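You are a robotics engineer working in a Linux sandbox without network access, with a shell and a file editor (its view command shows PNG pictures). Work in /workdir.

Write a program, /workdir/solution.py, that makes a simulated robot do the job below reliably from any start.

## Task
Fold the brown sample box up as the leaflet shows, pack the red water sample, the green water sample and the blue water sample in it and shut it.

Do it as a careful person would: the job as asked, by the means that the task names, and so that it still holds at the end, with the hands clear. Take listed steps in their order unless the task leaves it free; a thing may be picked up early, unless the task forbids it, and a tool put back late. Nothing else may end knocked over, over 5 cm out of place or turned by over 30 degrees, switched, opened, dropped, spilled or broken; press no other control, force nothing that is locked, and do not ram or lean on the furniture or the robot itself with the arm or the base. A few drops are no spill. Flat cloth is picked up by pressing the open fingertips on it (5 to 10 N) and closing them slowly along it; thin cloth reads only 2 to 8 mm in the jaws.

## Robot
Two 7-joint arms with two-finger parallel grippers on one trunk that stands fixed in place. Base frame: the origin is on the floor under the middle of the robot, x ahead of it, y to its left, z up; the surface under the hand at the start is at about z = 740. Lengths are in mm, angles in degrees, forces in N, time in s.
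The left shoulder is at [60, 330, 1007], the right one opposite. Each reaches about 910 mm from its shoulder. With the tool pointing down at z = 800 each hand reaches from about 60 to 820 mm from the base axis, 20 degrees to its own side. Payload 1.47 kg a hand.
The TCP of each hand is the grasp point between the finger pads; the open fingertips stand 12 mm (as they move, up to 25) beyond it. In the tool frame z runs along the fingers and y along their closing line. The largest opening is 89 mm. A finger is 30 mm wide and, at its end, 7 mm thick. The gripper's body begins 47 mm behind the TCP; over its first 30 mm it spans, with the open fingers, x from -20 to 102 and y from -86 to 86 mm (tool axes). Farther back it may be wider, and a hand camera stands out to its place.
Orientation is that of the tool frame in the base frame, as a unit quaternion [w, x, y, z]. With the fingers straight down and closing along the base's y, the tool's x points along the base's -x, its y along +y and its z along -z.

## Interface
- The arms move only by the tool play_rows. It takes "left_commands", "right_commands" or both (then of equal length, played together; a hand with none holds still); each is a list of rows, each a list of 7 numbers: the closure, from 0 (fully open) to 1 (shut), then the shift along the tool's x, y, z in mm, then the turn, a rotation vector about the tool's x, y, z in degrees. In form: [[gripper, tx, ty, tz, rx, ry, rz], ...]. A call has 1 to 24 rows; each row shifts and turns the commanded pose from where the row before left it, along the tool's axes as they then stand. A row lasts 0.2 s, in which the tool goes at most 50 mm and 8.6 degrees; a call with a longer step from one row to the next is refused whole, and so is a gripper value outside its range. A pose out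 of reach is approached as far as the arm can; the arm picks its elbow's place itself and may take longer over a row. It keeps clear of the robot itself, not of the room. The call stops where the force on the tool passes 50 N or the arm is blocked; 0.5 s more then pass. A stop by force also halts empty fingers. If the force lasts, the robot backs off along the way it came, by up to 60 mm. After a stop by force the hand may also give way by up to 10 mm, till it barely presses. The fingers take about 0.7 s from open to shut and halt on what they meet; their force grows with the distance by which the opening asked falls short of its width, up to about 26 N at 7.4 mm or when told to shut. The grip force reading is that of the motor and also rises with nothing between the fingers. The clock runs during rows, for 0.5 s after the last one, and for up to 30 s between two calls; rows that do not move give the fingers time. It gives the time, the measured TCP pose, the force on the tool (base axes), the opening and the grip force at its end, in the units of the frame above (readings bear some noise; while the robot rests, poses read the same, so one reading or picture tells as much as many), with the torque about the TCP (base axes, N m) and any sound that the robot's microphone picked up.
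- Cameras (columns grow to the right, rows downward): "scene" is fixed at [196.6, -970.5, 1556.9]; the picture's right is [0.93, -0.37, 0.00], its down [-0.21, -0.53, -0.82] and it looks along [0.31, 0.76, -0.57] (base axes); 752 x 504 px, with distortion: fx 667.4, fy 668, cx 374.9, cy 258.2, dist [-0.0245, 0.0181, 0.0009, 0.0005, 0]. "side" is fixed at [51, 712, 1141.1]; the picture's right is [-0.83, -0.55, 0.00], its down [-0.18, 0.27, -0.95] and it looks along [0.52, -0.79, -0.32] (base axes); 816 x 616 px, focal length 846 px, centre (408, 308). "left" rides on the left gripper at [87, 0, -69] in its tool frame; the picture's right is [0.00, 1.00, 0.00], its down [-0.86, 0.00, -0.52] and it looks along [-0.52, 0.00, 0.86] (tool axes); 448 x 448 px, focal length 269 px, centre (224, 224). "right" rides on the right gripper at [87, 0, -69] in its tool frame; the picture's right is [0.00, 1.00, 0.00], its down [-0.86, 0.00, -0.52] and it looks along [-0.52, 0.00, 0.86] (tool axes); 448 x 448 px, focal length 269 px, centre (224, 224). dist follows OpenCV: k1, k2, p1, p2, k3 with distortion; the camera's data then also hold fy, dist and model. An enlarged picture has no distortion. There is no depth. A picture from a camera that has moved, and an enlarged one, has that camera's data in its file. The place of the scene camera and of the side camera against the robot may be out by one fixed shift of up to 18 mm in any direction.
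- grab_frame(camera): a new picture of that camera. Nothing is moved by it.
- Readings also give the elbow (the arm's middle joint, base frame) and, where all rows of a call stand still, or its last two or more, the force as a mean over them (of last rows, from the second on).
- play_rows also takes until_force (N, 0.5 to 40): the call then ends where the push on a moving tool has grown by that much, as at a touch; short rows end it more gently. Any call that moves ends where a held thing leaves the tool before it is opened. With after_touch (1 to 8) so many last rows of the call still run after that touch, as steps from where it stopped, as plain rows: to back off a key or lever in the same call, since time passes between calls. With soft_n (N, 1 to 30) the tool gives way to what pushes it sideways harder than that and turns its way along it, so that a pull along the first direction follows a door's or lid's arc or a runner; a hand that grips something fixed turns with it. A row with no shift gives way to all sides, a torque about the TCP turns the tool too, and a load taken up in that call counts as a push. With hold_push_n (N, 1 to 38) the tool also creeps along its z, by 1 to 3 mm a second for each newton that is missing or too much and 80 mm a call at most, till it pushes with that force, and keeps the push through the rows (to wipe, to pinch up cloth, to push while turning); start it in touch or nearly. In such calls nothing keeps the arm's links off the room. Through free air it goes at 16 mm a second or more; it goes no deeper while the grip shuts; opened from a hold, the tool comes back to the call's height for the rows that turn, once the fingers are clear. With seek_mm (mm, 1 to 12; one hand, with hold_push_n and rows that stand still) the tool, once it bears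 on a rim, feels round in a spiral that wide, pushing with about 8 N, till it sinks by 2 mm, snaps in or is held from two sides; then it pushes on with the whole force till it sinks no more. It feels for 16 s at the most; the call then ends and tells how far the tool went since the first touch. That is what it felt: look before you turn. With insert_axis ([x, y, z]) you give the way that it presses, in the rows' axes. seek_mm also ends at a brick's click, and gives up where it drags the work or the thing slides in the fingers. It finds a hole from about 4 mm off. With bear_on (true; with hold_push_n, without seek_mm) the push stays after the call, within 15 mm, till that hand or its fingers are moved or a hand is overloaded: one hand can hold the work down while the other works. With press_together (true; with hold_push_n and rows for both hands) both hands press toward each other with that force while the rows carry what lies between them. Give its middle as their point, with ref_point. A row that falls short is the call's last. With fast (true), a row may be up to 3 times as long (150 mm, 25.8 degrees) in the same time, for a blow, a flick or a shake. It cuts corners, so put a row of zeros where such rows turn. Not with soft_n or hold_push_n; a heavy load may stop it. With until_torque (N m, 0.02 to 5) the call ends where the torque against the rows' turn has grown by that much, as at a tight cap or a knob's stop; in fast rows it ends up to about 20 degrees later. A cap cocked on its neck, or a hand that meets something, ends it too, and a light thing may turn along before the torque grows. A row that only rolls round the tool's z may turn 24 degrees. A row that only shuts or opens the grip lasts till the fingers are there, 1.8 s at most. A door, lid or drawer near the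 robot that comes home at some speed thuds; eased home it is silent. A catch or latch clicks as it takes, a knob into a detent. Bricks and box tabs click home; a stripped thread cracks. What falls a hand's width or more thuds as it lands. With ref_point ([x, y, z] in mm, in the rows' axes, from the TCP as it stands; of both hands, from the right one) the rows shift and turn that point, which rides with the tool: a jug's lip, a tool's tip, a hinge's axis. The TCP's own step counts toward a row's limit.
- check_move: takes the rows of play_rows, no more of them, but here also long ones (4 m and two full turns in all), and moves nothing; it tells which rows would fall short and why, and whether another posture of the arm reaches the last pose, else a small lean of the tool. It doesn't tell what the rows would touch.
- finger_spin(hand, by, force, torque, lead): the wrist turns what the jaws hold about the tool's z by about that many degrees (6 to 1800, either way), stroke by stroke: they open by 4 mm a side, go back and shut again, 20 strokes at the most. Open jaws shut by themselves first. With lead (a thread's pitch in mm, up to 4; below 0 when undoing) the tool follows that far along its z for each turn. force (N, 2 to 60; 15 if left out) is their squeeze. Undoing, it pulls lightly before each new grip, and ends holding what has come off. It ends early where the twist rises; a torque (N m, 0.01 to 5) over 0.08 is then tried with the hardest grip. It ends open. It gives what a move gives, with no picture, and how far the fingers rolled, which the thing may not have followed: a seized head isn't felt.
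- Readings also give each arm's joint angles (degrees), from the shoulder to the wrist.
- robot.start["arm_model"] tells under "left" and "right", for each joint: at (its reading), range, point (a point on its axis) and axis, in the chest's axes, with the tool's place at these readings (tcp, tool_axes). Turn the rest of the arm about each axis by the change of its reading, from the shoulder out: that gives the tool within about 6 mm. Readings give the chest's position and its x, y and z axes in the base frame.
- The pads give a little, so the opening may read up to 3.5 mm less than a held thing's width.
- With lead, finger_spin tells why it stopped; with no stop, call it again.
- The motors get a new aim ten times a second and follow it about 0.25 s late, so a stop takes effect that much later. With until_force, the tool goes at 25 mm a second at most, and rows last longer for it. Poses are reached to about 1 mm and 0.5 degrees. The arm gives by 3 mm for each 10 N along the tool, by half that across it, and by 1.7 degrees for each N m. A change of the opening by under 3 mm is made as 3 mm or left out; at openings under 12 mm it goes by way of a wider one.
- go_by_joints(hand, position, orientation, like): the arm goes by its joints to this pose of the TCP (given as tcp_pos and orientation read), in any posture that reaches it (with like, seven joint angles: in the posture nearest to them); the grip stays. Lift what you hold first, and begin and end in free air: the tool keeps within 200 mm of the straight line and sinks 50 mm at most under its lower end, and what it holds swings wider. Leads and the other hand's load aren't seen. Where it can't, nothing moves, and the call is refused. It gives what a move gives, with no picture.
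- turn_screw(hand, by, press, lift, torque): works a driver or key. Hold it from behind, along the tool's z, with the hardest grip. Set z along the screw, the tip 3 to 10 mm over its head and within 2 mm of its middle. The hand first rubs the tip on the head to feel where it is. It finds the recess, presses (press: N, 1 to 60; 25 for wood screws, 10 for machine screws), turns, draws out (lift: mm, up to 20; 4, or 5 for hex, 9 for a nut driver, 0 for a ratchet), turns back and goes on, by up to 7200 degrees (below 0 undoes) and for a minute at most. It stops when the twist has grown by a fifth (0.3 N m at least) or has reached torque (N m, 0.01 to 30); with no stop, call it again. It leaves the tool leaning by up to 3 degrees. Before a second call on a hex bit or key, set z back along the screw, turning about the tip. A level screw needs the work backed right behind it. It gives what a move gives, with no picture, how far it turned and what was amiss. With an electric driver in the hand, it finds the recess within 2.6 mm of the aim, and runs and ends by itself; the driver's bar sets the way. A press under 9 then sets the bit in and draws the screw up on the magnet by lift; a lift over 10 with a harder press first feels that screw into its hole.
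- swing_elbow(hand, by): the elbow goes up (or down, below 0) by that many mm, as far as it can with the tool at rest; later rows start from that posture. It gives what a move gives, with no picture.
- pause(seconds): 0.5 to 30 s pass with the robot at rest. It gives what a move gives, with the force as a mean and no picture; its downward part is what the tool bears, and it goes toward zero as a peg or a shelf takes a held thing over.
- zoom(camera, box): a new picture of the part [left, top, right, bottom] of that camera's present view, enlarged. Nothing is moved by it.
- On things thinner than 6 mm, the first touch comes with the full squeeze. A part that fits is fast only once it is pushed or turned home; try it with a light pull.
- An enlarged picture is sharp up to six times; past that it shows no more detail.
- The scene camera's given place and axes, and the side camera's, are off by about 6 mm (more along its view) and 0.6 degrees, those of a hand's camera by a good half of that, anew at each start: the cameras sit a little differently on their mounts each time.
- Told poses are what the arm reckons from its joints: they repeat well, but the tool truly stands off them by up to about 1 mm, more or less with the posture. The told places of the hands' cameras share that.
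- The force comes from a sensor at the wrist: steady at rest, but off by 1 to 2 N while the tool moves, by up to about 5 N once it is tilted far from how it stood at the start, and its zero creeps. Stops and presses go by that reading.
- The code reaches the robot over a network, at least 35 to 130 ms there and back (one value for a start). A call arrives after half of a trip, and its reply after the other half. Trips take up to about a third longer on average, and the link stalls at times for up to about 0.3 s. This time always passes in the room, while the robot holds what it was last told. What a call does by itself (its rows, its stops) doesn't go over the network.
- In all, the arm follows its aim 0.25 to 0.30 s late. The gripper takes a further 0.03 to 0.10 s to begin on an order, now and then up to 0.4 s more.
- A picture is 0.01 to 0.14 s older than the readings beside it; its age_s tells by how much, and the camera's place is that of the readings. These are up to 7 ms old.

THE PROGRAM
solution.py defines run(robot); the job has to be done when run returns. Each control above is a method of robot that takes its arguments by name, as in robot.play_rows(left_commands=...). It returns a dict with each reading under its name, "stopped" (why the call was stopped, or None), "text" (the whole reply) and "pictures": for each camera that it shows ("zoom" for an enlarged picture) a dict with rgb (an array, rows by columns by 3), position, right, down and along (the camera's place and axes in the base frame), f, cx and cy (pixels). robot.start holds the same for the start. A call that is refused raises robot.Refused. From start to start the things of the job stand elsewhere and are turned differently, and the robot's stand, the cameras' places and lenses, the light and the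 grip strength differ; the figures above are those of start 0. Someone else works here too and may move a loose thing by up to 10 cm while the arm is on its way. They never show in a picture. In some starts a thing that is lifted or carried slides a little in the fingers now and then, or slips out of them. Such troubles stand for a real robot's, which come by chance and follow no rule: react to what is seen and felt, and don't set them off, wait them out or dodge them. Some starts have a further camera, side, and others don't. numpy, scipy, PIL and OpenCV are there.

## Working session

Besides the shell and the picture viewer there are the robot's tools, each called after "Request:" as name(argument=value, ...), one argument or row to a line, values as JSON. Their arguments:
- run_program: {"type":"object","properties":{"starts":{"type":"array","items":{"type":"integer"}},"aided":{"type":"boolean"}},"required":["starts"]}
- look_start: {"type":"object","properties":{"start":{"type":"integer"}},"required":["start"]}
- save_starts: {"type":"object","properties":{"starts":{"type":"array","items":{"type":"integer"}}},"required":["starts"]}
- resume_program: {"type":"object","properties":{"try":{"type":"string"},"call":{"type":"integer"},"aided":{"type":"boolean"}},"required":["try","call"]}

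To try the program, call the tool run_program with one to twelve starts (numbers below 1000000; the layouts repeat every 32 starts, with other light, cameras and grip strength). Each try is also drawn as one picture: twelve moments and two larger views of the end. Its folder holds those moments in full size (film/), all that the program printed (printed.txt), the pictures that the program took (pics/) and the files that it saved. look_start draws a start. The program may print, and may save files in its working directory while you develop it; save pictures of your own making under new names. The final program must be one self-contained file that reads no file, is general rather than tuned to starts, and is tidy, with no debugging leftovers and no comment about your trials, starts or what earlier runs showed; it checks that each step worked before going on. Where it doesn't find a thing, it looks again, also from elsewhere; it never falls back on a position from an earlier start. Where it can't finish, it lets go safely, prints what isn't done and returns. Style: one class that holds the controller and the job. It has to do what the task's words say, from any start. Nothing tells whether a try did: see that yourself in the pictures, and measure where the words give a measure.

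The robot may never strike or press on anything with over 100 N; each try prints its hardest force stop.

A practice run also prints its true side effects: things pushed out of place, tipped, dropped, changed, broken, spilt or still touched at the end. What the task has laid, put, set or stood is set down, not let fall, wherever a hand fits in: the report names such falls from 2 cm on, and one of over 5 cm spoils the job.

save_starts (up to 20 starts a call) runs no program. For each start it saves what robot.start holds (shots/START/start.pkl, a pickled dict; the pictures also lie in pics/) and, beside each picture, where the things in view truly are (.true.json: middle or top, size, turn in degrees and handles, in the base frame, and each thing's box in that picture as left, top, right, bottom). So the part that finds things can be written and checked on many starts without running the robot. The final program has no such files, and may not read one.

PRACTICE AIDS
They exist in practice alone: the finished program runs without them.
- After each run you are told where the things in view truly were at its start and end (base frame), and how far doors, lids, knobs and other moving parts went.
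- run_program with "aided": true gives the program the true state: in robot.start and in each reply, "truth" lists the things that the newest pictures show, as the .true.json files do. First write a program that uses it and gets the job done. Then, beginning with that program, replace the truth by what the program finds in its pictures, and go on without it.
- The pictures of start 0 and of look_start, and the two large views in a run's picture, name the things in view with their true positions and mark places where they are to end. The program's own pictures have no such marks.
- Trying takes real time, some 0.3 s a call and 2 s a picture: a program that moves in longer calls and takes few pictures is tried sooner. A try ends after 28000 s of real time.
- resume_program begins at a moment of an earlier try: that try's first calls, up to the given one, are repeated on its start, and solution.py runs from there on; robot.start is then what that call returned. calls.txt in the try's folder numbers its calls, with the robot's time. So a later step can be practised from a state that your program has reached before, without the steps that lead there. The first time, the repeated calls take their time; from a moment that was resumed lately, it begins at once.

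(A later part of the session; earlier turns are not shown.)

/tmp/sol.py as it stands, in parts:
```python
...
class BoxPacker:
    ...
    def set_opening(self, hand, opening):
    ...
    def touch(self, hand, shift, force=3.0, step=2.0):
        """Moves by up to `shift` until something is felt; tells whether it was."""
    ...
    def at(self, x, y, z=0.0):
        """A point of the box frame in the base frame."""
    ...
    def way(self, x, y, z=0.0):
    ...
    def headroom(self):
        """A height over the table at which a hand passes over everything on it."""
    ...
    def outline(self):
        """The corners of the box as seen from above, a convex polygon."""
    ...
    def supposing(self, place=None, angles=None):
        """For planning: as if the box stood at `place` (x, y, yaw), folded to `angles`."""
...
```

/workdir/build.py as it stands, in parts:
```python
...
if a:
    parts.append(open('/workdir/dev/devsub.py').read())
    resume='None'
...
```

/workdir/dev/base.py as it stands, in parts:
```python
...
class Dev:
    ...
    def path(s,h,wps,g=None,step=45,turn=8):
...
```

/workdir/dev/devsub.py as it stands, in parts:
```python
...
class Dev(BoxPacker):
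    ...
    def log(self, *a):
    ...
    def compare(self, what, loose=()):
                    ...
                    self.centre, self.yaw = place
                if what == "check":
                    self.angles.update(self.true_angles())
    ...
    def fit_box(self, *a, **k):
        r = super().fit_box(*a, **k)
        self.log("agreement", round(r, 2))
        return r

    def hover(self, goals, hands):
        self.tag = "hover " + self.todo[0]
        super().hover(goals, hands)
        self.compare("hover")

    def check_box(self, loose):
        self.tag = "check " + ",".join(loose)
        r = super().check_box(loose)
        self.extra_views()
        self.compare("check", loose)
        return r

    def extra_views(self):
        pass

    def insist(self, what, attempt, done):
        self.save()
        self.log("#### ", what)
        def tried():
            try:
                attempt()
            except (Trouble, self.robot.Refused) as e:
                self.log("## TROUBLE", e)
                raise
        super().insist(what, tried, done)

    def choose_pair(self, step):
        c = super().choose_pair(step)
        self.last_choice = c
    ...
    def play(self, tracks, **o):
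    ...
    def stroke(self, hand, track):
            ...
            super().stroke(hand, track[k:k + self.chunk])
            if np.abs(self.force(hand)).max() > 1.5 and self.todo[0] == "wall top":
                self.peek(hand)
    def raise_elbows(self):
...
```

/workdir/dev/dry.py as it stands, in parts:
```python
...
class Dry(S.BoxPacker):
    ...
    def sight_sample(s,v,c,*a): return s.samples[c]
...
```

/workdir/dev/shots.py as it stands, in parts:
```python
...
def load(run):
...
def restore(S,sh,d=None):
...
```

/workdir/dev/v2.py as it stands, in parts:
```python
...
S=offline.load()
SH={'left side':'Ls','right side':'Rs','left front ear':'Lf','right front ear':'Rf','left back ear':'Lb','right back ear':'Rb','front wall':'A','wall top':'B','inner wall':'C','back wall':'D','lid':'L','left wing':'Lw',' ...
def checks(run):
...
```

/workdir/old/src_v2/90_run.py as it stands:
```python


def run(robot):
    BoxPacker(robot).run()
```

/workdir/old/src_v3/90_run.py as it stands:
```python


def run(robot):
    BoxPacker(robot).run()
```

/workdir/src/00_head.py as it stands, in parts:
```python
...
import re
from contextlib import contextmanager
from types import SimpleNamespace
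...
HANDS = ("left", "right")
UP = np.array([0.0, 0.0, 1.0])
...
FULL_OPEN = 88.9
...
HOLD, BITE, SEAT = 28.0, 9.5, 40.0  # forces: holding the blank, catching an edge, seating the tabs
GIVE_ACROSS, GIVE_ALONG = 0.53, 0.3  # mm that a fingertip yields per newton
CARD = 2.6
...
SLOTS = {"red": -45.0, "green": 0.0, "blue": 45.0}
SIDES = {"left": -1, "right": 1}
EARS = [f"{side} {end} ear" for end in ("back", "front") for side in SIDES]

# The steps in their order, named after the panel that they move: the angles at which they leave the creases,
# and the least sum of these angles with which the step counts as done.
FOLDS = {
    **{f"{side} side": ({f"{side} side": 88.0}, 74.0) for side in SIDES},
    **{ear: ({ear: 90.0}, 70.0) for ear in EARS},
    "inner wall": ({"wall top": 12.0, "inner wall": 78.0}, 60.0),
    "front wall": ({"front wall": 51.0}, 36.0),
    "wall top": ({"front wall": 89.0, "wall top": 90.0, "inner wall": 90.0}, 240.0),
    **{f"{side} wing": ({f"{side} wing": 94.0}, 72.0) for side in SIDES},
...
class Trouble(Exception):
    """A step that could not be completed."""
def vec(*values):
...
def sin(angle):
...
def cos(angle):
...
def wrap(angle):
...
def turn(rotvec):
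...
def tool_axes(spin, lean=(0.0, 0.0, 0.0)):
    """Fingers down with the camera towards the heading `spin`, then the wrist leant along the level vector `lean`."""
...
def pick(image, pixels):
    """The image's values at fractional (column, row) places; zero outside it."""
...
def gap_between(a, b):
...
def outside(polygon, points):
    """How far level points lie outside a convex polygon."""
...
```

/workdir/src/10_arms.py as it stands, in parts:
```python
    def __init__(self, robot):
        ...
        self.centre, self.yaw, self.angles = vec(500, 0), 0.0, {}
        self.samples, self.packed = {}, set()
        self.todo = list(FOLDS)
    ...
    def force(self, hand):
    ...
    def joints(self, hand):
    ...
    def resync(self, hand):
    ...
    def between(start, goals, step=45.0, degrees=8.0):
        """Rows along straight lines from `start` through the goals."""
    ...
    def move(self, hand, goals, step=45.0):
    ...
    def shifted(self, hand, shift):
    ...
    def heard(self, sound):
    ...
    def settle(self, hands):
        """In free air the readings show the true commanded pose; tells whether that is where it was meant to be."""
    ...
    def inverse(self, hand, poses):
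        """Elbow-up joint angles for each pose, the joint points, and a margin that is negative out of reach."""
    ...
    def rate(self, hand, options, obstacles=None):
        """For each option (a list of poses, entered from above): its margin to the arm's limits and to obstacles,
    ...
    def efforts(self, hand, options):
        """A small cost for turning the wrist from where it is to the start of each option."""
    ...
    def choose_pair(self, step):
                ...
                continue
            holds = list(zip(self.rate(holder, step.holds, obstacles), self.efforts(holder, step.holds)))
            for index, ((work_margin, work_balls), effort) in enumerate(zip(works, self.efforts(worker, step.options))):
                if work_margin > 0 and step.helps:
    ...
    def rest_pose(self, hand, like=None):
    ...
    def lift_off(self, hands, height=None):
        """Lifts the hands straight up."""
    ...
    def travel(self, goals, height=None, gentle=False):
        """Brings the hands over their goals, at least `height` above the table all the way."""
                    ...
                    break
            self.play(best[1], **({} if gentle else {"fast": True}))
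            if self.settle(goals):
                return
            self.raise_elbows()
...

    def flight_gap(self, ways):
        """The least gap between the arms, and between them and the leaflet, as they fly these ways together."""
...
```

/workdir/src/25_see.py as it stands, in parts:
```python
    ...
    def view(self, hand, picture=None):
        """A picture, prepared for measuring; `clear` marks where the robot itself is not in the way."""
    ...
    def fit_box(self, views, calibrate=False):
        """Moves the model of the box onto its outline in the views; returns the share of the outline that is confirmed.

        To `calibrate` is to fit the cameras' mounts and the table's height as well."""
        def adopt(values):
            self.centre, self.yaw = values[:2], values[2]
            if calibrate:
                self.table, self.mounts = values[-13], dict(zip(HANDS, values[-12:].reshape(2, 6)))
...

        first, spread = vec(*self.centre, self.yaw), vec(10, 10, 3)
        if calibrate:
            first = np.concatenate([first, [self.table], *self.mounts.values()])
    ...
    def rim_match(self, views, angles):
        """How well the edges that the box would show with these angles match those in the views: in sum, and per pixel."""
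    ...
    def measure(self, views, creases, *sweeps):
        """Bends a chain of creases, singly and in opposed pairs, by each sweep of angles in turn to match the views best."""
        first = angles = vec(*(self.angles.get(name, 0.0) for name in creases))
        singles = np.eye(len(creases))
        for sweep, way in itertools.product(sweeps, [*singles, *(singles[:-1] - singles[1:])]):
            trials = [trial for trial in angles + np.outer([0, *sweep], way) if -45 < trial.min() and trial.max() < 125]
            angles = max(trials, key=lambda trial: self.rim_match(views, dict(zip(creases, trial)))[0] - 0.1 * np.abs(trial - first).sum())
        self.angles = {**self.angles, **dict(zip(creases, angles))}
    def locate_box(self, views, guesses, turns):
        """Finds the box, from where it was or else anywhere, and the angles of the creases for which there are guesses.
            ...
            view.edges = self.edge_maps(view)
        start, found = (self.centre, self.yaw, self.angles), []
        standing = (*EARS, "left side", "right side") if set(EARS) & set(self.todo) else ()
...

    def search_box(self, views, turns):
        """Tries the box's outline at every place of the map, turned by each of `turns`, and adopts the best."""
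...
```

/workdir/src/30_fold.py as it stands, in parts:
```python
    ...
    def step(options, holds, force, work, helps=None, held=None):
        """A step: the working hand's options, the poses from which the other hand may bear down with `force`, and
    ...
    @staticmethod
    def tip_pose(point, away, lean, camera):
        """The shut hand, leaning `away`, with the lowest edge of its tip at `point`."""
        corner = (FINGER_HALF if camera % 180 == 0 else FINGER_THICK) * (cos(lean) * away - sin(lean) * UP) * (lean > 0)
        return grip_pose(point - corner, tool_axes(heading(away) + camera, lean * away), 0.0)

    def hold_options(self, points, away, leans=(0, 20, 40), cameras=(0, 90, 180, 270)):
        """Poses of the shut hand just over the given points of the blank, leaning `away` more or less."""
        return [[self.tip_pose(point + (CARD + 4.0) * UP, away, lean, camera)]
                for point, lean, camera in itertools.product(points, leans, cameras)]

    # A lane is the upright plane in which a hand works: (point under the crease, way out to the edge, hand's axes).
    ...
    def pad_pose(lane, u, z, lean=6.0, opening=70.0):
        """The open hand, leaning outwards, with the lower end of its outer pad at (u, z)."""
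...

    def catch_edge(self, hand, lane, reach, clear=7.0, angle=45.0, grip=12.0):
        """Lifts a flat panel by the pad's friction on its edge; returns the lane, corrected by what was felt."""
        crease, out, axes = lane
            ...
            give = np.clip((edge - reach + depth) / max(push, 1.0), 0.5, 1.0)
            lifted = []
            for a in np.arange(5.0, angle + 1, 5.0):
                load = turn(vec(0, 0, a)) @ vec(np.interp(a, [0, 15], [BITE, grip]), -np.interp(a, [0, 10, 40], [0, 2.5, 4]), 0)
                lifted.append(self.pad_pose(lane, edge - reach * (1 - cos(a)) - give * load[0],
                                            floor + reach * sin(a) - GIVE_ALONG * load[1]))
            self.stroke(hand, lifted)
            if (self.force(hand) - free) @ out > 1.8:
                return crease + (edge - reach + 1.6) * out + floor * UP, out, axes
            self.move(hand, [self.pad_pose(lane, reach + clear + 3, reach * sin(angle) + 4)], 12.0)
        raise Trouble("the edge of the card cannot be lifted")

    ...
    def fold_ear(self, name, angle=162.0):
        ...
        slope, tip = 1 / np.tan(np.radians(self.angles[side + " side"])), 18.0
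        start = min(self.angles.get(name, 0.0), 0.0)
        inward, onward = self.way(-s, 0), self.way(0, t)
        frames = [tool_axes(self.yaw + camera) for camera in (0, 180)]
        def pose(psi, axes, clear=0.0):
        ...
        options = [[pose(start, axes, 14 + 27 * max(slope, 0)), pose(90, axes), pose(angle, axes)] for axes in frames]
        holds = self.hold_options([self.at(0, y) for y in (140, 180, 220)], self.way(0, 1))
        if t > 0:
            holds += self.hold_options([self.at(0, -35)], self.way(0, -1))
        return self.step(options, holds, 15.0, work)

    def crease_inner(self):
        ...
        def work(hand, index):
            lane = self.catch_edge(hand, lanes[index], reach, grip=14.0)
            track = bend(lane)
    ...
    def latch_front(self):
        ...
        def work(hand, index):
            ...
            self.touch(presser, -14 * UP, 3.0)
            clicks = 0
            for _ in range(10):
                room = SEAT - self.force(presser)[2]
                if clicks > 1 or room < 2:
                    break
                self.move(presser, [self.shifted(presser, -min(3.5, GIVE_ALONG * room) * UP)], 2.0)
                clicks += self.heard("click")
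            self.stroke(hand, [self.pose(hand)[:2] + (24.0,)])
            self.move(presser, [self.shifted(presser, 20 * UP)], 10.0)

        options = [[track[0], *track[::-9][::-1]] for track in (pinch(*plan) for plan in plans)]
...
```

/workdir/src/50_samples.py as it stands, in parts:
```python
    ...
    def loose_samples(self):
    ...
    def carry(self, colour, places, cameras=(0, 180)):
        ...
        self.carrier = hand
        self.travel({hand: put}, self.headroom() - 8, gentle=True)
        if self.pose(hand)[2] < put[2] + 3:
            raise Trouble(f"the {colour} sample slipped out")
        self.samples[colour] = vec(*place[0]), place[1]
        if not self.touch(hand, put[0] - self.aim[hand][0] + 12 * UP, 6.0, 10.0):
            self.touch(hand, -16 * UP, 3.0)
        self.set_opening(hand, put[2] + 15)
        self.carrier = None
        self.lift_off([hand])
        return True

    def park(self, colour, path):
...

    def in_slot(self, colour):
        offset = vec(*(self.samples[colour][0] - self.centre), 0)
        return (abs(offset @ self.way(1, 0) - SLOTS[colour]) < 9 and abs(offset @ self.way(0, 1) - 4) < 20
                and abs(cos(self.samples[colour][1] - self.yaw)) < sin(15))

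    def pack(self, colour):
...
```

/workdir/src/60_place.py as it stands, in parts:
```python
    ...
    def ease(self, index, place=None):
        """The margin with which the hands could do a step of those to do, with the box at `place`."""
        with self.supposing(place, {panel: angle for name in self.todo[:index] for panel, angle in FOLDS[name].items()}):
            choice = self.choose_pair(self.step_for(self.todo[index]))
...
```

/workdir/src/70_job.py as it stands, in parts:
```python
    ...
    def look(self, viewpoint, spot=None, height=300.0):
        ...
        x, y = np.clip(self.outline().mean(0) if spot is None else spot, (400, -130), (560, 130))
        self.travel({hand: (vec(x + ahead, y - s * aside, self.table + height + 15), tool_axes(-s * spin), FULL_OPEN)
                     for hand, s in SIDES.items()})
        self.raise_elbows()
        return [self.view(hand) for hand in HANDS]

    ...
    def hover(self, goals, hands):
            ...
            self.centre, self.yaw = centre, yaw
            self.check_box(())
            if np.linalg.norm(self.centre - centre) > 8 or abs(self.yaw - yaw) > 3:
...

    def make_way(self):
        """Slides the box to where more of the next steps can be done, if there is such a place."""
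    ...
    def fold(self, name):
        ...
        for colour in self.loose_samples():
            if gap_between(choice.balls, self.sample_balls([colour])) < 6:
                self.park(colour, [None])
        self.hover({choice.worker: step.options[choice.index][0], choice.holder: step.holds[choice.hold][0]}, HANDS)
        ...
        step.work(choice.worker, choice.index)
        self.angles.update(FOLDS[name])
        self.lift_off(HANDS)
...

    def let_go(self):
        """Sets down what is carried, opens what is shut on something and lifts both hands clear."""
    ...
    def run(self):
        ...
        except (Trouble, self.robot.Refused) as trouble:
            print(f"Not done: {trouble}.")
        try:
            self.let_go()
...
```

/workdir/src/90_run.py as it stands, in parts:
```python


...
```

```bash
cd /workdir && python3 - <<'E'
p='src/25_see.py'; s=open(p).read()
s=s.replace('''        To `calibrate` is to fit the cameras' mounts and the table's height as well."""''','''        Bent creases that nothing locks may give a little. To `calibrate` is to fit the cameras' mounts and the table too."""''')
s=s.replace('''            self.centre, self.yaw = values[:2], values[2]
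''','''            self.centre, self.yaw, self.angles = values[:2], values[2], {**self.angles, **dict(zip(loose, values[3:]))}
''')
s=s.replace('''        first, spread = vec(*self.centre, self.yaw), vec(10, 10, 3)
''','''        loose = [name for name, angle in self.angles.items() if abs(angle) > 5 and ("wall top" in self.todo or name not in LOCKED)]
        first, spread = vec(*self.centre, self.yaw, *map(self.angles.get, loose)), vec(10, 10, 3, *[2] * len(loose))
''')
s=s.replace("[0] - 0.1 * np.abs(trial - first).sum())","[0] - 0.4 * np.minimum(np.abs(trial - first), 25).sum())")
a=s.index("        start, found = (self.centre"); b=s.index("    def search_box")
s=s[:a]+'''        start, fits = (self.centre, self.yaw, self.angles), []
        for anywhere in (False, True):
            for guess in guesses:
                self.centre, self.yaw, self.angles = *start[:2], {**start[2], **guess}
                if anywhere:
                    self.search_box(views, turns)
                self.fit_box(views)
                self.measure(views, list(guess), range(-120, 121, 5), range(-10, 11, 2))
                for name in (*EARS, "left side", "right side") if set(EARS) & set(self.todo) else ():
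                    self.measure(views, [name], range(-30, 31, 3))
                self.fit_box(views)
                fits.append((*self.rim_match(views, {}), self.centre, self.yaw, self.angles))
            _, match, self.centre, self.yaw, self.angles = max(fits, key=lambda fit: fit[0])
            self.found = fits
            if match > (0.2 if anywhere else 0.28):
                return True
        self.centre, self.yaw, self.angles = start
        return False

'''+s[b:]
open(p,'w').write(s)
p='src/00_head.py'; s=open(p).read()
s=s.replace('''
# The steps in their order''','''LOCKED = dict.fromkeys(["front wall", "wall top", "inner wall", "left side", "right side", *EARS[2:]], 90.0)  # once the tabs are in

# The steps in their order''')
s=s.replace('''"front wall": ({"front wall": 51.0}, 36.0),''','''"front wall": ({"front wall": 51.0, "wall top": 12.0, "inner wall": 78.0}, 105.0),''')
s=s.replace('''({"front wall": 89.0, "wall top": 90.0, "inner wall": 90.0}, 240.0)''','''({"front wall": 90.0, "wall top": 90.0, "inner wall": 90.0}, 230.0)''')
open(p,'w').write(s)
E
cat > dev/v5.py <<'E'
"""Replays the vision of a run in order, carrying the measured angles along (hover fits too)."""
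import sys,time; sys.path.insert(0,'/workdir/dev')
from v2 import *
for run in sys.argv[1:]:
    sh,st=load(run); angles={}; i=0; H=[]; C=[]; lastplace=None
    while i<len(sh):
        a=sh[i]; pair=i+1<len(sh) and a['hand']=='left' and sh[i+1]['hand']=='right' and sh[i+1]['call']==a['call']+1
        b=sh[i+1] if pair else a; i+=2 if pair else 1
        if not b['place'] or not a['tag'].startswith(('check','hover')): continue
        true={k:b['truth'][k]['now'] for k in SH if k in b['truth']}
        d=restore(S,a); V=[view(d,x) for x in ([a,b] if pair else [a])]
        if not d.todo: continue
        name=d.todo[0]; goal=S.FOLDS[name][0]; d.angles=dict(angles)
        if 'wall top' not in d.todo: d.angles.update(S.LOCKED)
        t=time.time()
        if a['tag'].startswith('hover'):
            if lastplace is not None: d.centre,d.yaw=d.centre+lastplace[0],d.yaw+lastplace[1]
            ok=d.fit_box(V); guesses=[{}]; info=f"share {ok:.2f} n{len(V)}"; ok=ok>0.5
        else:
            guesses=[goal,{k:angles.get(k,0.0) for k in goal}] if a['tag'][6:] else [{}]
            ok=d.locate_box(V,guesses,range(-60,61,4)); info=[(round(f[0]),round(float(f[1]),2)) for f in d.found]
        t=time.time()-t; angles=d.angles
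        e=d.centre-b['place'][0]; ey=S.wrap(d.yaw-b['place'][1])
        (H if a['tag'].startswith('hover') else C).append((np.linalg.norm(e),abs(ey),t))
        keys=list(guesses[0])+[k for k in ('left side','right side',*S.EARS) if set(S.EARS)&set(d.todo) and k not in guesses[0]]
        errs={k:d.angles.get(k,0)-true.get(k,0) for k in keys}
        sm=sum(errs[k] for k in guesses[0])
        bad=not ok or np.linalg.norm(e)>2.2 or abs(ey)>1.0 or abs(sm)>12 or any(abs(x)>(9 if k not in('wall top','inner wall') else 25) for k,x in errs.items())
        if bad: print(run,b['call'],a['tag'][:5],name,ok,f"e {np.linalg.norm(e):.1f} {ey:.1f}",' '.join(f"{SH[k]}={d.angles.get(k,0):.0f}/{true.get(k,0):.0f}" for k in keys if abs(errs[k])>6 or k in guesses[0]),info,flush=True)
    print(run,'hover',np.mean(H,0).round(2),'check',np.mean(C,0).round(2),flush=True)
E
(OMP_NUM_THREADS=1 python3 dev/v5.py 054_start{11,1,6,9,10} 053_start3 > /tmp/o1 &  OMP_NUM_THREADS=1 python3 dev/v5.py 052_start{2,3,5,8} 053_start{6,9} > /tmp/o2; wait); cat /tmp/o1 /tmp/o2
```

```text
054_start11 13 hover left side False e 0.3 0.4  share 0.31 n2
054_start11 54 hover right side False e 3.3 0.1  share 0.39 n1
054_start11 238 check front wall True e 1.9 -0.0 A=44/50 B=36/7 C=60/79 [(596, 0.3), (563, 0.29)]
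054_start11 hover [1.37 0.24 0.08] check [0.73 0.15 1.02]
054_start1 13 hover left side True e 5.8 0.5  share 0.63 n2
054_start1 66 hover right side True e 8.0 0.4  share 0.63 n1
054_start1 80 hover right side True e 1.5 0.3 Ls=100/87 share 0.74 n2
054_start1 162 hover right front ear False e 1.6 -0.5  share 0.34 n2
054_start1 178 hover inner wall False e 5.7 0.2  share 0.44 n2
054_start1 206 hover front wall False e 3.3 0.0  share 0.34 n2
054_start1 hover [2.25 0.37 0.09] check [1.13 0.3  1.3 ]
054_start6 66 hover right side False e 0.5 -0.4  share 0.48 n1
054_start6 83 hover right side False e 1.0 0.1  share 0.35 n2
054_start6 172 hover inner wall True e 2.8 0.1  share 0.83 n2
054_start6 hover [1.44 0.2  0.08] check [0.71 0.2  1.01]
054_start9 25 hover left side False e 1.3 0.1  share 0.38 n2
054_start9 71 hover right side False e 4.2 0.0  share 0.38 n1
054_start9 344 check flap True e 1.3 -0.4 F=23/53 [(669, 0.34), (669, 0.34)]
054_start9 hover [1.17 0.27 0.08] check [0.98 0.16 0.95]
054_start10 75 hover right side False e 0.4 -0.0  share 0.42 n2
054_start10 107 hover left back ear False e 1.6 0.2  share 0.46 n2
054_start10 167 check right front ear True e 1.1 0.0 Rf=73/74 Lb=77/89 [(690, 0.35), (631, 0.32)]
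054_start10 186 check inner wall True e 0.9 0.2 B=14/40 C=75/50 [(714, 0.35), (699, 0.34)]
054_start10 209 check inner wall True e 0.2 0.2 B=100/78 C=-1/-1 [(526, 0.27), (635, 0.32)]
054_start10 212 hover inner wall True e 4.9 -0.0  share 0.52 n2
054_start10 233 check inner wall True e 0.5 -0.2 B=95/78 C=9/-1 [(619, 0.33), (609, 0.32)]
054_start10 236 hover inner wall True e 7.0 -0.0  share 0.58 n2
052_start2 13 hover left side True e 3.5 0.0  share 0.62 n2
052_start2 158 check inner wall True e 1.7 -0.2 B=-32/9 C=90/68 [(691, 0.32), (692, 0.32)]
052_start2 197 check wall top True e 0.9 0.1 A=56/54 B=-14/8 C=94/68 [(670, 0.33), (669, 0.33)]
052_start2 255 check wall top True e 2.8 -0.2 A=89/89 B=87/85 C=90/94 [(613, 0.32), (582, 0.31)]
052_start2 286 check left wing True e 1.1 0.2 Lw=123/95 [(650, 0.34), (649, 0.34)]
052_start2 289 hover right wing True e 0.7 1.0  share 0.56 n2
052_start2 hover [1.05 0.28 0.09] check [1.34 0.2  1.16]
052_start3 15 hover left side True e 2.5 -0.6  share 0.54 n2
052_start3 38 hover right side False e 2.3 0.1  share 0.39 n1
052_start3 41 check right side True e 2.2 0.3  [(690, 0.38)]
052_start3 76 hover left back ear True e 9.0 -2.0 Ls=75/64 Rs=75/82 share 0.63 n2
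052_start3 100 check right back ear True e 2.0 0.3 Rb=85/87 Lb=98/88 [(693, 0.36), (697, 0.36)]
052_start3 105 hover left front ear False e 0.9 0.0 Lb=98/88 share 0.43 n2
052_start3 115 check left front ear True e 1.8 0.2 Lf=90/88 Lb=97/88 [(688, 0.35), (688, 0.35)]
052_start3 119 hover right front ear False e 0.1 0.3  share 0.43 n2
052_start3 135 hover inner wall False e 4.0 -0.0  share 0.43 n1
052_start3 186 check front wall True e 0.4 -0.0 A=52/51 B=-16/6 C=94/66 [(629, 0.32), (631, 0.32)]
052_start3 214 check wall top True e 0.5 0.4 A=52/52 B=36/36 C=90/72 [(574, 0.28), (546, 0.28)]
052_start3 387 hover back wall True e 3.1 0.2  share 0.69 n2
052_start3 hover [1.74 0.34 0.07] check [1.2  0.2  1.07]
052_start5 64 hover right side True e 3.2 -0.5  share 0.53 n1
052_start5 277 check wall top True e 0.0 -0.1 A=96/89 B=48/84 C=121/95 [(663, 0.35), (671, 0.36)]
052_start5 hover [1.14 0.22 0.09] check [0.54 0.26 1.27]
052_start8 102 hover right back ear True e 1.4 0.1 Ls=94/76 share 0.73 n2
052_start8 191 check front wall True e 1.3 0.1 A=54/52 B=-34/6 C=102/61 [(750, 0.36), (762, 0.36)]Traceback (most recent call last):
  File "/workdir/dev/v5.py", line 21, in <module>
    ok=d.locate_box(V,guesses,range(-60,61,4)); info=[(round(f[0]),round(float(f[1]),2)) for f in d.found]
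  File "/tmp/sol.py", line 785, in locate_box
    self.measure(views, list(guess), range(-120, 121, 5), range(-10, 11, 2))
    ~~~~~~~~~~~~^^^^^^^^^^^^^^^^^^^^^^^^^^^^^^^^^^^^^^^^^^^^^^^^^^^^^^^^^^^^
  File "/tmp/sol.py", line 770, in measure
    angles = max(trials, key=lambda trial: self.rim_match(views, dict(zip(creases, trial)))[0] - 0.4 * np.minimum(np.abs(trial - first), 25).sum())
ValueError: max() iterable argument is empty
Traceback (most recent call last):
  File "/workdir/dev/v5.py", line 21, in <module>
    ok=d.locate_box(V,guesses,range(-60,61,4)); info=[(round(f[0]),round(float(f[1]),2)) for f in d.found]
  File "/tmp/sol.py", line 785, in locate_box
    self.measure(views, list(guess), range(-120, 121, 5), range(-10, 11, 2))
    ~~~~~~~~~~~~^^^^^^^^^^^^^^^^^^^^^^^^^^^^^^^^^^^^^^^^^^^^^^^^^^^^^^^^^^^^
  File "/tmp/sol.py", line 770, in measure
    angles = max(trials, key=lambda trial: self.rim_match(views, dict(zip(creases, trial)))[0] - 0.4 * np.minimum(np.abs(trial - first), 25).sum())
ValueError: max() iterable argument is empty
```

```bash
cd /workdir && python3 - <<'E'
def sub(p,pairs):
    s=open(p).read()
    for a,b in pairs:
        assert a in s,(p,a)
        s=s.replace(a,b)
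    open(p,'w').write(s)

sub('src/25_see.py',[('''        first = angles = vec(*(self.angles.get(name, 0.0) for name in creases))
''','''        least = vec(*(-45 if name in EARS else 0 for name in creases))
        first = angles = vec(*(self.angles.get(name, 0.0) for name in creases))
'''),
('''            trials = [trial for trial in angles + np.outer([0, *sweep], way) if -45 < trial.min() and trial.max() < 125]
''','''            trials = [angles] + [trial for trial in angles + np.outer(sweep, way) if np.all((least <= trial) & (trial < 112))]
''')])

sub('src/10_arms.py',[('''            self.play(best[1], **({} if gentle else {"fast": True}))
            if self.settle(goals):
''','''            if stop := self.play(best[1], **({} if gentle else {"fast": True})):
                raise Trouble(stop)
            if self.settle(goals):
'''),
('''    def flight_gap(self, ways):''','''    def untwist(self):
        """Returns an arm that has flipped its wrist or shoulder to the planned posture; tells whether one had."""
        twisted = [hand for hand in HANDS if np.abs(self.joints(hand) - self.inverse(hand, [self.pose(hand)])[0][0]).max() > 100]
        for hand in twisted:
            rest = self.rest_pose(hand)
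            x, y, z, w = Rotation.from_matrix(rest[1]).as_quat().tolist()
            with suppress(self.robot.Refused):
                self.reading = self.robot.go_by_joints(hand=hand, position=rest[0].tolist(), orientation=[w, x, y, z],
                                                       like=self.inverse(hand, [rest])[0][0].tolist())
            self.resync(hand)
        return bool(twisted)

    def flight_gap(self, ways):'''),
('''            holds = list(zip(self.rate(holder, step.holds, obstacles), self.efforts(holder, step.holds)))
''','''            costs = self.efforts(holder, step.holds) - [0.2 * opening for (_, _, opening), in step.holds]
            holds = list(zip(self.rate(holder, step.holds, obstacles), costs))
''')])
sub('src/00_head.py',[("import contextmanager","import contextmanager, suppress")])

sub('src/30_fold.py',[('''    def tip_pose(point, away, lean, camera):
        """The shut hand, leaning `away`, with the lowest edge of its tip at `point`."""''','''    def tip_pose(point, away, lean, camera, opening=0.0):
        """The hand, leaning `away`, with the lowest edge of its tips at `point`."""'''),
("lean * away), 0.0)\n\n    def hold_options","lean * away), opening)\n\n    def hold_options"),
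('''cameras=(0, 90, 180, 270)):
        """Poses of the shut hand just over the given points of the blank, leaning `away` more or less."""
        return [[self.tip_pose(point + (CARD + 4.0) * UP, away, lean, camera)]
                for point, lean, camera in itertools.product(points, leans, cameras)]
''','''cameras=(0, 90, 180, 270), openings=(0.0,)):
        """Poses just over the given points of the blank, leaning `away` more or less; open tips must both come down."""
        return [[self.tip_pose(point + (CARD + 4.0) * UP, away, lean, camera, opening)]
                for point, lean, camera, opening in itertools.product(points, leans, cameras, openings)
                if not (opening and lean and camera % 180)]
'''),
('''            lifted = []
            for a in np.arange(5.0, angle + 1, 5.0):
                load = turn(vec(0, 0, a)) @ vec(np.interp(a, [0, 15], [BITE, grip]), -np.interp(a, [0, 10, 40], [0, 2.5, 4]), 0)
                lifted.append(self.pad_pose(lane, edge - reach * (1 - cos(a)) - give * load[0],
                                            floor + reach * sin(a) - GIVE_ALONG * load[1]))
            self.stroke(hand, lifted)
            if (self.force(hand) - free) @ out > 1.8:
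                return crease + (edge - reach + 1.6) * out + floor * UP, out, axes
            self.move(hand, [self.pad_pose(lane, reach + clear + 3, reach * sin(angle) + 4)], 12.0)
''','''            more = 0.0
            for angles in np.split(np.arange(5.0, 46.0, 5.0), stops):
                lifted = []
                for a in angles:
                    load = turn(a * UP) @ vec(np.interp(a, [0, 15], [BITE, grip]) + more, -np.interp(a, [0, 10, 40], [0, 2.5, 4]), 0)
                    lifted.append(self.pad_pose(lane, edge - reach * (1 - cos(a)) - give * load[0],
                                                floor + reach * sin(a) - GIVE_ALONG * load[1]))
                self.stroke(hand, lifted)
                more += np.clip(grip - (self.force(hand) - free) @ (cos(a) * out + sin(a) * UP), -4, 4)
            if (self.force(hand) - free) @ out > 1.8:
                return crease + (edge - reach + 1.6) * out + floor * UP, out, axes
            self.move(hand, [self.pad_pose(lane, reach + clear + 3, 0.7 * reach + 4)], 12.0)
'''),
('''clear=7.0, angle=45.0, grip=12.0):
        """Lifts a flat panel by the pad's friction on its edge; returns the lane, corrected by what was felt."""''',
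'''clear=7.0, grip=12.0, stops=()):
        """Lifts a flat panel by the pad's friction on its edge; returns the lane, corrected by what was felt.
        The push on the edge is set to `grip` anew after the rows given as `stops`."""'''),
("reach, grip=14.0)","reach, grip=17.0, stops=(3, 5))"),
('''        start = min(self.angles.get(name, 0.0), 0.0)
''','''        start = min(self.angles.get(name, 0.0), -12.0)
'''),
('''        holds = self.hold_options([self.at(0, y) for y in (140, 180, 220)], self.way(0, 1))
        if t > 0:
            holds += self.hold_options([self.at(0, -35)], self.way(0, -1))
        return self.step(options, holds, 15.0, work)
''','''        holds = self.hold_options([self.at(0, y) for y in (135, 175, 210)], self.way(0, 1), openings=(80.0, 0.0))
        if t > 0:
            holds += self.hold_options([self.at(0, -35)], self.way(0, -1), openings=(50.0, 0.0))
        return self.step(options, holds, 24.0, work)
'''),
('''            clicks = 0
            for _ in range(10):
                room = SEAT - self.force(presser)[2]
                if clicks > 1 or room < 2:
                    break
                self.move(presser, [self.shifted(presser, -min(3.5, GIVE_ALONG * room) * UP)], 2.0)
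                clicks += self.heard("click")
''','''            for _ in range(10):
                rooms = {presser: SEAT - self.force(presser)[2], hand: 0.6 * SEAT - self.force(hand)[2]}
                if self.heard("click") or rooms[presser] < 2:
                    break
                aims = {h: self.shifted(h, -min(3.0, GIVE_ALONG * rooms[h]) * UP) for h in HANDS}
                aims[presser] = aims[presser][0] + 0.3 * (self.force(presser) @ out) * out, *aims[presser][1:]
                if self.play({h: self.between(self.aim[h], [aims[h]], 2.0) for h in HANDS}):
                    break
''')])

sub('src/60_place.py',[("for panel, angle in FOLDS[name].items()}","for panel, angle in FOLDS[name][0].items()}")])

s=open('src/70_job.py').read()
a=s.index("    def hover(self"); b=s.index("    def make_way")
s=s[:a]+'''    def hover(self, goals, hands):
        """Brings the hands over their goals and makes sure, by a close look, that the box is still where it was."""
        self.travel(goals)
        centre, yaw = self.centre, self.yaw
        with self.supposing():
            there = self.fit_box([self.view(hand) for hand in hands]) > 0.3 and self.is_near(centre, yaw, 4.0)
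        if not there:
            self.check_box()
            if not self.is_near(centre, yaw, 8.0):
                raise Trouble("the box has been moved")
            self.travel(goals)

    def is_near(self, centre, yaw, tolerance):
        return np.linalg.norm(self.centre - centre) < tolerance and abs(wrap(self.yaw - yaw)) < 0.4 * tolerance

    def check_box(self, guesses=({},), satisfied=lambda: True):
        """Measures the box and the samples, from more places if need be; returns the views."""
        views = []
        for viewpoint in range(6):
            views += self.look(viewpoint)
            if not self.locate_box(views, guesses, range(-60, 61, 4) if viewpoint < 2 else range(0, 360, 4)):
                views = []
            elif satisfied() or len(views) > 5:
                self.note_samples(views, self.loose_samples())
                return views
        raise Trouble("the box cannot be found")

'''+s[b:]
s=s.replace("self.check_box(())","self.check_box()")
a=s.index("        self.travel({hand: (vec(x + ahead"); b=s.index("        return [self.view(hand) for hand in HANDS]")
s=s[:a]+'''        goals = {hand: (vec(x + ahead, y - s * aside, self.table + height + 15), tool_axes(-s * spin), FULL_OPEN)
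                 for hand, s in SIDES.items()}
        self.travel(goals)
        self.raise_elbows()
        if self.untwist():
            self.travel(goals)
'''+s[b:]
s=s.replace('''            if gap_between(choice.balls, self.sample_balls([colour])) < 6:
''','''            if gap_between(choice.balls, self.sample_balls([colour])) < 6 or outside(self.outline(), [self.samples[colour][0]]) < 0:
''')
a=s.index("        self.angles.update(FOLDS[name])"); b=s.index("    def let_go")
s=s[:a]+'''        with self.supposing(None, FOLDS[name][0]):
            height = self.headroom()
        self.lift_off(HANDS, max(height, self.headroom()))

    def is_folded(self, name):
        goal, least = FOLDS[name]

        def bent():
            return sum(map(self.angles.get, goal)) > least

        self.check_box([goal, {crease: self.angles.get(crease, 0.0) for crease in goal}], bent)
        if name == "wall top" and bent():
            self.angles.update(LOCKED)
        return bent()

'''+s[b:]
open('src/70_job.py','w').write(s)

sub('dev/devsub.py',[('''    def check_box(self, loose):
        self.tag = "check " + ",".join(loose)
        r = super().check_box(loose)
        self.extra_views()
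        self.compare("check", loose)
        return r
''','''    def check_box(self, guesses=({},), *a):
        loose = list(guesses[0])
        self.tag = "check " + ",".join(loose)
        r = super().check_box(guesses, *a)
        self.compare(f"check{len(r)} {[round(float(f[1]), 2) for f in self.found]}", loose)
        return r

    def untwist(self):
        before = [self.joints(h) for h in HANDS]
        r = super().untwist()
        if r:
            self.log("## UNTWIST", *before, *[self.joints(h) for h in HANDS])
        return r
'''),('if what == "check":','if what.startswith("check"):'),
('''        r = super().fit_box(*a, **k)
        self.log("agreement", round(r, 2))
''','''        c, y = self.centre, self.yaw
        r = super().fit_box(*a, **k)
        if self.tag.startswith("hover"):
            self.log("## agreement", round(r, 2), round(np.linalg.norm(self.centre - c), 1), round(self.yaw - y, 1))
''')])
E
sed -n '/def carry/,/def park/p' src/50_samples.py | head -5; cat dev/dry.py | head -70
```

```text
    def carry(self, colour, places, cameras=(0, 180)):
        """Takes a sample, after a close look at it, and sets it down on one of the places; tells whether it arrived."""
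        for _ in range(4):
            plan = self.choose_carry(colour, places, cameras)
            if plan is None:
"""runs the job against a kinematic fake, to catch plain errors"""
import sys,time,pickle; sys.path.insert(0,'/workdir/dev')
import offline, numpy as np
from scipy.spatial.transform import Rotation as R
S=offline.load(); SC=pickle.load(open('/workdir/dev/scenes.pkl','rb'))
class Robot(offline.Fake):
    class Refused(Exception): pass
    def init(s,d): s.d=d; s.p={h:list(d.pose(h)) for h in S.HANDS}; s.t=0; s.f={h:0 for h in S.HANDS}; s.n=0; s.worst=99
    def reply(s,stop=None):
        r={'stopped':stop,'text':'heard: click','time_s':s.t}; s.n+=1
        for h,(p,a,w) in s.p.items():
            j,pp,m=s.d.inverse(h,[(p,a,w)]); s.worst=min(s.worst,m[0])
            if m[0]<0: print('   out of reach',h,p.round(),m.round(),s.d.todo[:1])
            r.update({h+'_tcp_pos':p,h+'_orientation':np.roll(R.from_matrix(a).as_quat(),1),h+'_grip_width':w+5*(15<w<22 or 66<w<68),h+'_ft_force':[0,0,s.f[h]],h+'_joint angles':j[0],h+'_gripper_force':0,h+'_elbow':pp[0,3]})
        return r
    def swing_elbow(s,**k): return s.reply()
    def pause(s,seconds): s.t+=seconds; return s.reply()
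    def play_rows(s,fast=False,until_force=None,hold_push_n=0,**k):
        for h in S.HANDS:
            rows=k.get(h+'_commands')
            if rows:
                assert len(rows)<=24; s.f[h]=hold_push_n; n=len(rows)
                for g,*r in rows:
                    assert np.linalg.norm(r[:3])<=50*(1+2*fast) and np.linalg.norm(r[3:])<=8.6*(1+2*fast),r
                    p,a,_=s.p[h]; s.p[h]=[p+a@r[:3],a@S.turn(r[3:]),(1-g)*S.FULL_OPEN]
        s.t+=0.5+0.2*n
        return s.reply('stopped in row 1' if until_force and n<7 else None)
class Dry(S.BoxPacker):
    def survey(s): s.look(1,(500,-30))
    def view(s,h): return None
    def fit_box(s,*a,**k): return 1
    def note_samples(s,*a): return []
    def check_box(s,loose): s.look(0)
    def is_folded(s,n): s.check_box(()); return True
    def sight_sample(s,v,c,*a): return s.samples[c]
    def catch_edge(s,h,lane,*a,**k): return lane
    def choose_carry(s,c,*a):
        r=super().choose_carry(c,*a); print('  carry',c,r and (r[:3],r[3][0].round())); return r
    def drag(s,p): print('  drag',p[-1].round()); super().drag(p)
for n in map(int,sys.argv[1:]):
    r=Robot(n); d=Dry(r); r.init(d); d.__dict__.update(SC[n]); t=time.time(); print('start',n); d.run(); print('  sim',round(r.t),'calls',r.n,'cpu',round(time.time()-t),'worst',round(r.worst))
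```

```bash
cd /workdir && cat > dev/sub.py <<'E'
def sub(p,pairs):
    p='/workdir/'+p; s=open(p).read()
    for a,b in pairs:
        assert a in s,(p,a)
        s=s.replace(a,b)
    open(p,'w').write(s)
E
python3 - <<'E'
import sys; sys.path.insert(0,'dev')
from sub import sub
sub('src/50_samples.py',[('''        self.travel({hand: put}, self.headroom() - 8, gentle=True)
        if self.pose(hand)[2] < put[2] + 3:
            raise Trouble(f"the {colour} sample slipped out")
        self.samples[colour] = vec(*place[0]), place[1]
        if not self.touch(hand, put[0] - self.aim[hand][0] + 12 * UP, 6.0, 10.0):
            self.touch(hand, -16 * UP, 3.0)
        self.set_opening(hand, put[2] + 15)
        self.carrier = None
        self.lift_off([hand])
        return True
''','''        if not self.set_down(hand, put):
            self.set_down(hand, pick[:2] + put[2:])
            raise Trouble(f"something is in the way of the {colour} sample")
        self.samples[colour] = vec(*place[0]), place[1]
        return True

    def set_down(self, hand, pose):
        """Brings what the hand holds to the pose and lets it go on touch; tells whether it got down so far."""
        self.travel({hand: pose}, self.headroom() - 8, gentle=True)
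        if self.pose(hand)[2] < pose[2] + 3:
            raise Trouble("the sample has slipped out")
        if not self.touch(hand, pose[0] - self.aim[hand][0] + 12 * UP, 6.0, 10.0):
            self.touch(hand, -16 * UP, 3.0)
        if self.aim[hand][0][2] > pose[0][2] + 25:
            return False
        self.set_opening(hand, pose[2] + 15)
        self.carrier = None
        self.lift_off([hand])
        return True
'''),
('''    def in_slot(self, colour):
        offset = vec(*(self.samples[colour][0] - self.centre), 0)
        return (abs(offset @ self.way(1, 0) - SLOTS[colour]) < 9 and abs(offset @ self.way(0, 1) - 4) < 20
                and abs(cos(self.samples[colour][1] - self.yaw)) < sin(15))
''','''    def in_slot(self, colour):
        centre, angle = self.samples[colour]
        across, along = turn(-self.yaw * UP)[:2, :2] @ (centre - self.centre)
        return colour not in self.unseen and abs(across - SLOTS[colour]) < 9 and abs(along - 4) < 18 and abs(cos(angle - self.yaw)) < sin(15)
''')])
sub('src/00_head.py',[("self.samples, self.packed = {}, set()","self.samples, self.packed, self.unseen = {}, set(), []")])
sub('src/70_job.py',[('''"""Measures the box and the samples, from more places if need be; returns the views."""''','''"""Measures the box and the samples, and looks from more places while the result does not satisfy."""'''),
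('''                views = []
            elif satisfied() or len(views) > 5:
                self.note_samples(views, self.loose_samples())
                return views
''','''                views = []
                continue
            self.unseen = self.note_samples(views, self.loose_samples())
            if satisfied() or len(views) > 5:
                return
'''),
('''        self.check_box()
        return self.in_slot(colour)
''','''        self.check_box(satisfied=lambda: self.in_slot(colour))
        return self.in_slot(colour)
'''),
('''            print(f"Not done: {trouble}.")
''','''            undone = [f"folding the {name}" for name in self.todo] + [f"packing the {colour} sample" for colour in self.loose_samples()]
            print(f"Stopped: {trouble}. Not done: {', '.join(undone)}.")
''')])
sub('dev/devsub.py',[('''guesses=({},), *a):''','''guesses=({},), *a, **k):'''),
('''        r = super().check_box(guesses, *a)
        self.compare(f"check{len(r)} {[round(float(f[1]), 2) for f in self.found]}", loose)
        return r
''','''        n = len(self.shots)
        super().check_box(guesses, *a, **k)
        self.compare(f"check{(len(self.shots) - n) // 2} {max(f[1] for f in self.found):.2f} {self.unseen or ''}", loose)
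''')])
sub('dev/dry.py',[("def check_box(s,loose): s.look(0)","def check_box(s,*a,**k): s.look(0)"),("s.check_box(()); return True","s.check_box(); s.angles={**s.angles,**S.FOLDS[n][0],**(S.LOCKED if n=='wall top' else {})}; return True")])
E
cat > dev/v6.py <<'E'
import sys,time; sys.path.insert(0,'/workdir/dev')
from v2 import *
for run in sys.argv[1:]:
    out=[]
    for a,b,true in checks(run):
        d=restore(S,a)
        if d.todo[:1]!=['back wall'] or a['tag'][6:]: continue
        V=[view(d,a),view(d,b)]; d.centre,d.yaw=b['place']
        for c in S.SLOTS:
            if c not in b['fresh']: continue
            t=b['truth'][c]; p=np.array(t['centre'][:2])
            if np.linalg.norm(p-d.centre)>70: continue
            r=d.sight_sample(V,c)
            out.append(f"{c[0]} "+('NONE' if r is None else f"{np.linalg.norm(r[0]-p):.1f}/{S.wrap(2*(r[1]-t['yaw']))/2:.0f}"))
    print(run,out,flush=True)
E
(OMP_NUM_THREADS=1 python3 dev/v6.py 054_start{11,6,9} 052_start{2,3,5,8} > /tmp/o1 &  OMP_NUM_THREADS=1 python3 dev/dry.py 0 7 23 > /tmp/o2 2>&1; wait); cat /tmp/o1 /tmp/o2
```

```text
054_start11 ['r 8.0/0', 'r 8.2/0', 'g 3.0/-1', 'r 9.1/-2', 'g 2.5/-3', 'b 3.0/-1']
054_start6 ['r 7.7/1', 'r 6.8/0', 'g 4.6/0', 'r 6.6/0', 'g 4.5/1', 'b 1.7/0']
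054_start9 ['r 8.1/-2', 'r 7.3/-2', 'g 5.4/3', 'r 8.4/-4', 'g 5.2/2', 'b 9.0/0']
052_start2 ['r 2.3/2', 'r 0.6/4', 'g 1.7/2', 'r 1.4/4', 'g 0.2/2', 'b 6.8/-3']
052_start3 ['r 5.6/0', 'r 6.3/-2', 'g 5.1/0', 'r 5.4/-2', 'g 4.4/0', 'b 3.2/0']
052_start5 ['r 8.8/0', 'r 7.0/0', 'g 4.5/3', 'r 7.2/-2', 'g 5.0/0', 'b 7.4/0']
052_start8 ['r 2.7/-2', 'r 1.6/-4', 'g 2.5/-2', 'r 1.6/-2', 'g 1.8/-2', 'b 0.4/-2']
start 0
Traceback (most recent call last):
  File "/workdir/dev/dry.py", line 41, in <module>
    r=Robot(n); d=Dry(r); r.init(d); d.__dict__.update(SC[n]); t=time.time(); print('start',n); d.run(); print('  sim',round(r.t),'calls',r.n,'cpu',round(time.time()-t),'worst',round(r.worst))
                                                                                                ~~~~~^^
  File "/tmp/sol.py", line 1687, in run
    self.do_job()
    ~~~~~~~~~~~^^
  File "/tmp/sol.py", line 1668, in do_job
    self.go_on()
    ~~~~~~~~~~^^
  File "/tmp/sol.py", line 1678, in go_on
    self.insist(f"fold the {name}", lambda: self.fold(name), lambda: self.is_folded(name))
    ~~~~~~~~~~~^^^^^^^^^^^^^^^^^^^^^^^^^^^^^^^^^^^^^^^^^^^^^^^^^^^^^^^^^^^^^^^^^^^^^^^^^^^
  File "/tmp/sol.py", line 1656, in insist
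    attempt()
    ~~~~~~~^^
  File "/tmp/sol.py", line 1678, in <lambda>
    self.insist(f"fold the {name}", lambda: self.fold(name), lambda: self.is_folded(name))
                                            ~~~~~~~~~^^^^^^
  File "/tmp/sol.py", line 1607, in fold
    if self.ease(0) <= 2.0:
       ~~~~~~~~~^^^
  File "/tmp/sol.py", line 1428, in ease
    choice = self.choose_pair(self.step_for(self.todo[index]))
                              ~~~~~~~~~~~~~^^^^^^^^^^^^^^^^^^
  File "/tmp/sol.py", line 968, in step_for
    return self.fold_ear(name)
           ~~~~~~~~~~~~~^^^^^^
  File "/tmp/sol.py", line 1089, in fold_ear
    slope, tip = 1 / np.tan(np.radians(self.angles[side + " side"])), 18.0
                                       ~~~~~~~~~~~^^^^^^^^^^^^^^^^
KeyError: 'left side'Traceback (most recent call last):
  File "<stdin>", line 42, in <module>
  File "/workdir/dev/sub.py", line 4, in sub
    assert a in s,(p,a)
           ^^^^^^
AssertionError: ('/workdir/src/00_head.py', 'self.samples, self.packed = {}, set()')
```

```bash
cd /workdir && grep -n "self.packed" src/*.py | head -3; python3 - <<'E'
import sys; sys.path.insert(0,'dev')
from sub import sub
sub('src/50_samples.py',[("< 9 and abs(along - 4) < 18","< 14 and abs(along - 4) < 22")])
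s=open('src/10_arms.py').read()+open('src/00_head.py').read()
f='src/10_arms.py' if 'self.samples, self.packed = {}, set()' in open('src/10_arms.py').read() else 'src/00_head.py'
sub(f,[("self.samples, self.packed = {}, set()","self.samples, self.packed, self.unseen = {}, set(), []")])
sub('src/70_job.py',[('''"""Measures the box and the samples, from more places if need be; returns the views."""''','''"""Measures the box and the samples, and looks from more places while the result does not satisfy."""'''),
('''                views = []
            elif satisfied() or len(views) > 5:
                self.note_samples(views, self.loose_samples())
                return views
''','''                views = []
                continue
            self.unseen = self.note_samples(views, self.loose_samples())
            if satisfied() or len(views) > 5:
                return
'''),
('''        self.check_box()
        return self.in_slot(colour)
''','''        self.check_box(satisfied=lambda: self.in_slot(colour))
        return self.in_slot(colour)
'''),
('''            print(f"Not done: {trouble}.")
''','''            undone = [f"folding the {name}" for name in self.todo] + [f"packing the {colour} sample" for colour in self.loose_samples()]
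            print(f"Stopped: {trouble}. Not done: {', '.join(undone)}.")
''')])
sub('dev/devsub.py',[('''guesses=({},), *a):''','''guesses=({},), *a, **k):'''),
('''        r = super().check_box(guesses, *a)
        self.compare(f"check{len(r)} {[round(float(f[1]), 2) for f in self.found]}", loose)
        return r
''','''        n = len(self.shots)
        super().check_box(guesses, *a, **k)
        self.compare(f"check{(len(self.shots) - n) // 2} {max(f[1] for f in self.found):.2f} {self.unseen or ''}", loose)
''')])
sub('dev/dry.py',[("def check_box(s,loose): s.look(0)","def check_box(s,*a,**k): s.look(0)"),("s.check_box(()); return True","s.check_box(); s.angles={**s.angles,**S.FOLDS[n][0],**(S.LOCKED if n=='wall top' else {})}; return True")])
E
(OMP_NUM_THREADS=1 python3 dev/dry.py 4 12 19 > /tmp/o1 2>&1 &  OMP_NUM_THREADS=1 python3 dev/dry.py 0 7 23 > /tmp/o2 2>&1; wait); cat /tmp/o1 /tmp/o2 | cut -c1-150
```

```text
src/10_arms.py:9:        self.samples, self.packed = {}, set()
src/50_samples.py:5:        return [colour for colour in SLOTS if colour not in self.packed]
src/70_job.py:157:                self.packed.add(colour)
start 4
  drag [ 560.   60. -210.]
  carry red (('left', (0, 35), 24.0), array([696., 328.]))
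While trying to slide the box: the green sample cannot be laid aside.
  drag [ 560.   90. -180.]
  carry green (('right', (270, 0), 24.0), array([ 664., -216.]))
  drag [ 620.  150. -210.]
  drag [ 620.  120. -180.]
  carry red (('left', (0, 0), 24.0), array([665., 116.]))
  carry green (('right', (0, 20), 24.0), array([620., 116.]))
  carry blue (('left', (180, 0), 24.0), array([575., 116.]))
The box is folded, packed and shut.
  sim 445 calls 248 cpu 53 worst 2
start 12
  drag [ 560.   60. -210.]
  carry red (('right', (0, 0), 24.0), array([ 568., -312.]))
  carry red (('right', (0, 0), 24.0), array([597.,  34.]))
  carry green (('right', (0, 0), 24.0), array([558.,  57.]))
  carry blue None
  carry blue (('left', (270, 20), 24.0), array([696., 296.]))
  carry blue (('left', (0, 0), 24.0), array([519.,  79.]))
The box is folded, packed and shut.
  sim 435 calls 235 cpu 23 worst 6
start 19
  drag [ 560.   60. -210.]
  carry green (('right', (0, 0), 24.0), array([ 536., -376.]))
  carry blue (('left', (0, 20), 24.0), array([696., 296.]))
  carry red (('right', (0, 0), 24.0), array([597.,  34.]))
  carry green (('right', (0, 0), 24.0), array([558.,  57.]))
  carry blue (('left', (0, 0), 24.0), array([519.,  79.]))
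The box is folded, packed and shut.
  sim 429 calls 234 cpu 29 worst 7
start 0
  drag [500. -30.  60.]
  carry red (('right', (0, 0), 24.0), array([474., -67.]))
  carry green (('right', (0, 0), 24.0), array([497., -28.]))
  carry blue (('right', (0, 0), 24.0), array([519.,  11.]))
The box is folded, packed and shut.
  sim 417 calls 216 cpu 17 worst 9
start 7
  drag [470. -60. -60.]
  carry red (('left', (0, 0), 24.0), array([664., 232.]))
  drag [470. -60. -30.]
  carry red (('left', (0, 0), 24.0), array([433., -34.]))
  carry green (('right', (0, 0), 24.0), array([472., -57.]))
  carry blue (('left', (0, 20), 24.0), array([511., -79.]))
The box is folded, packed and shut.
  sim 431 calls 232 cpu 56 worst 19
start 23
  drag [380. -60. -30.]
  carry red (('left', (0, 0), 24.0), array([504., 296.]))
  carry red (('left', (0, 0), 24.0), array([343., -34.]))
  carry green (('right', (0, 0), 24.0), array([382., -57.]))
  carry blue (('right', (0, 0), 24.0), array([421., -79.]))
The box is folded, packed and shut.
  sim 427 calls 225 cpu 16 worst 13
```

```bash
cd /workdir && sed -i 's/ and self.todo\[0\] == "wall top":/:/' dev/devsub.py && cat > exp/watch.py <<'E'
Dev.watch, Dev.chunk, Dev.watched = ("A", "B", "C"), 99, ("inner wall",)
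E
python3 build.py dev exp/watch.py
```

```text
(no output)
```

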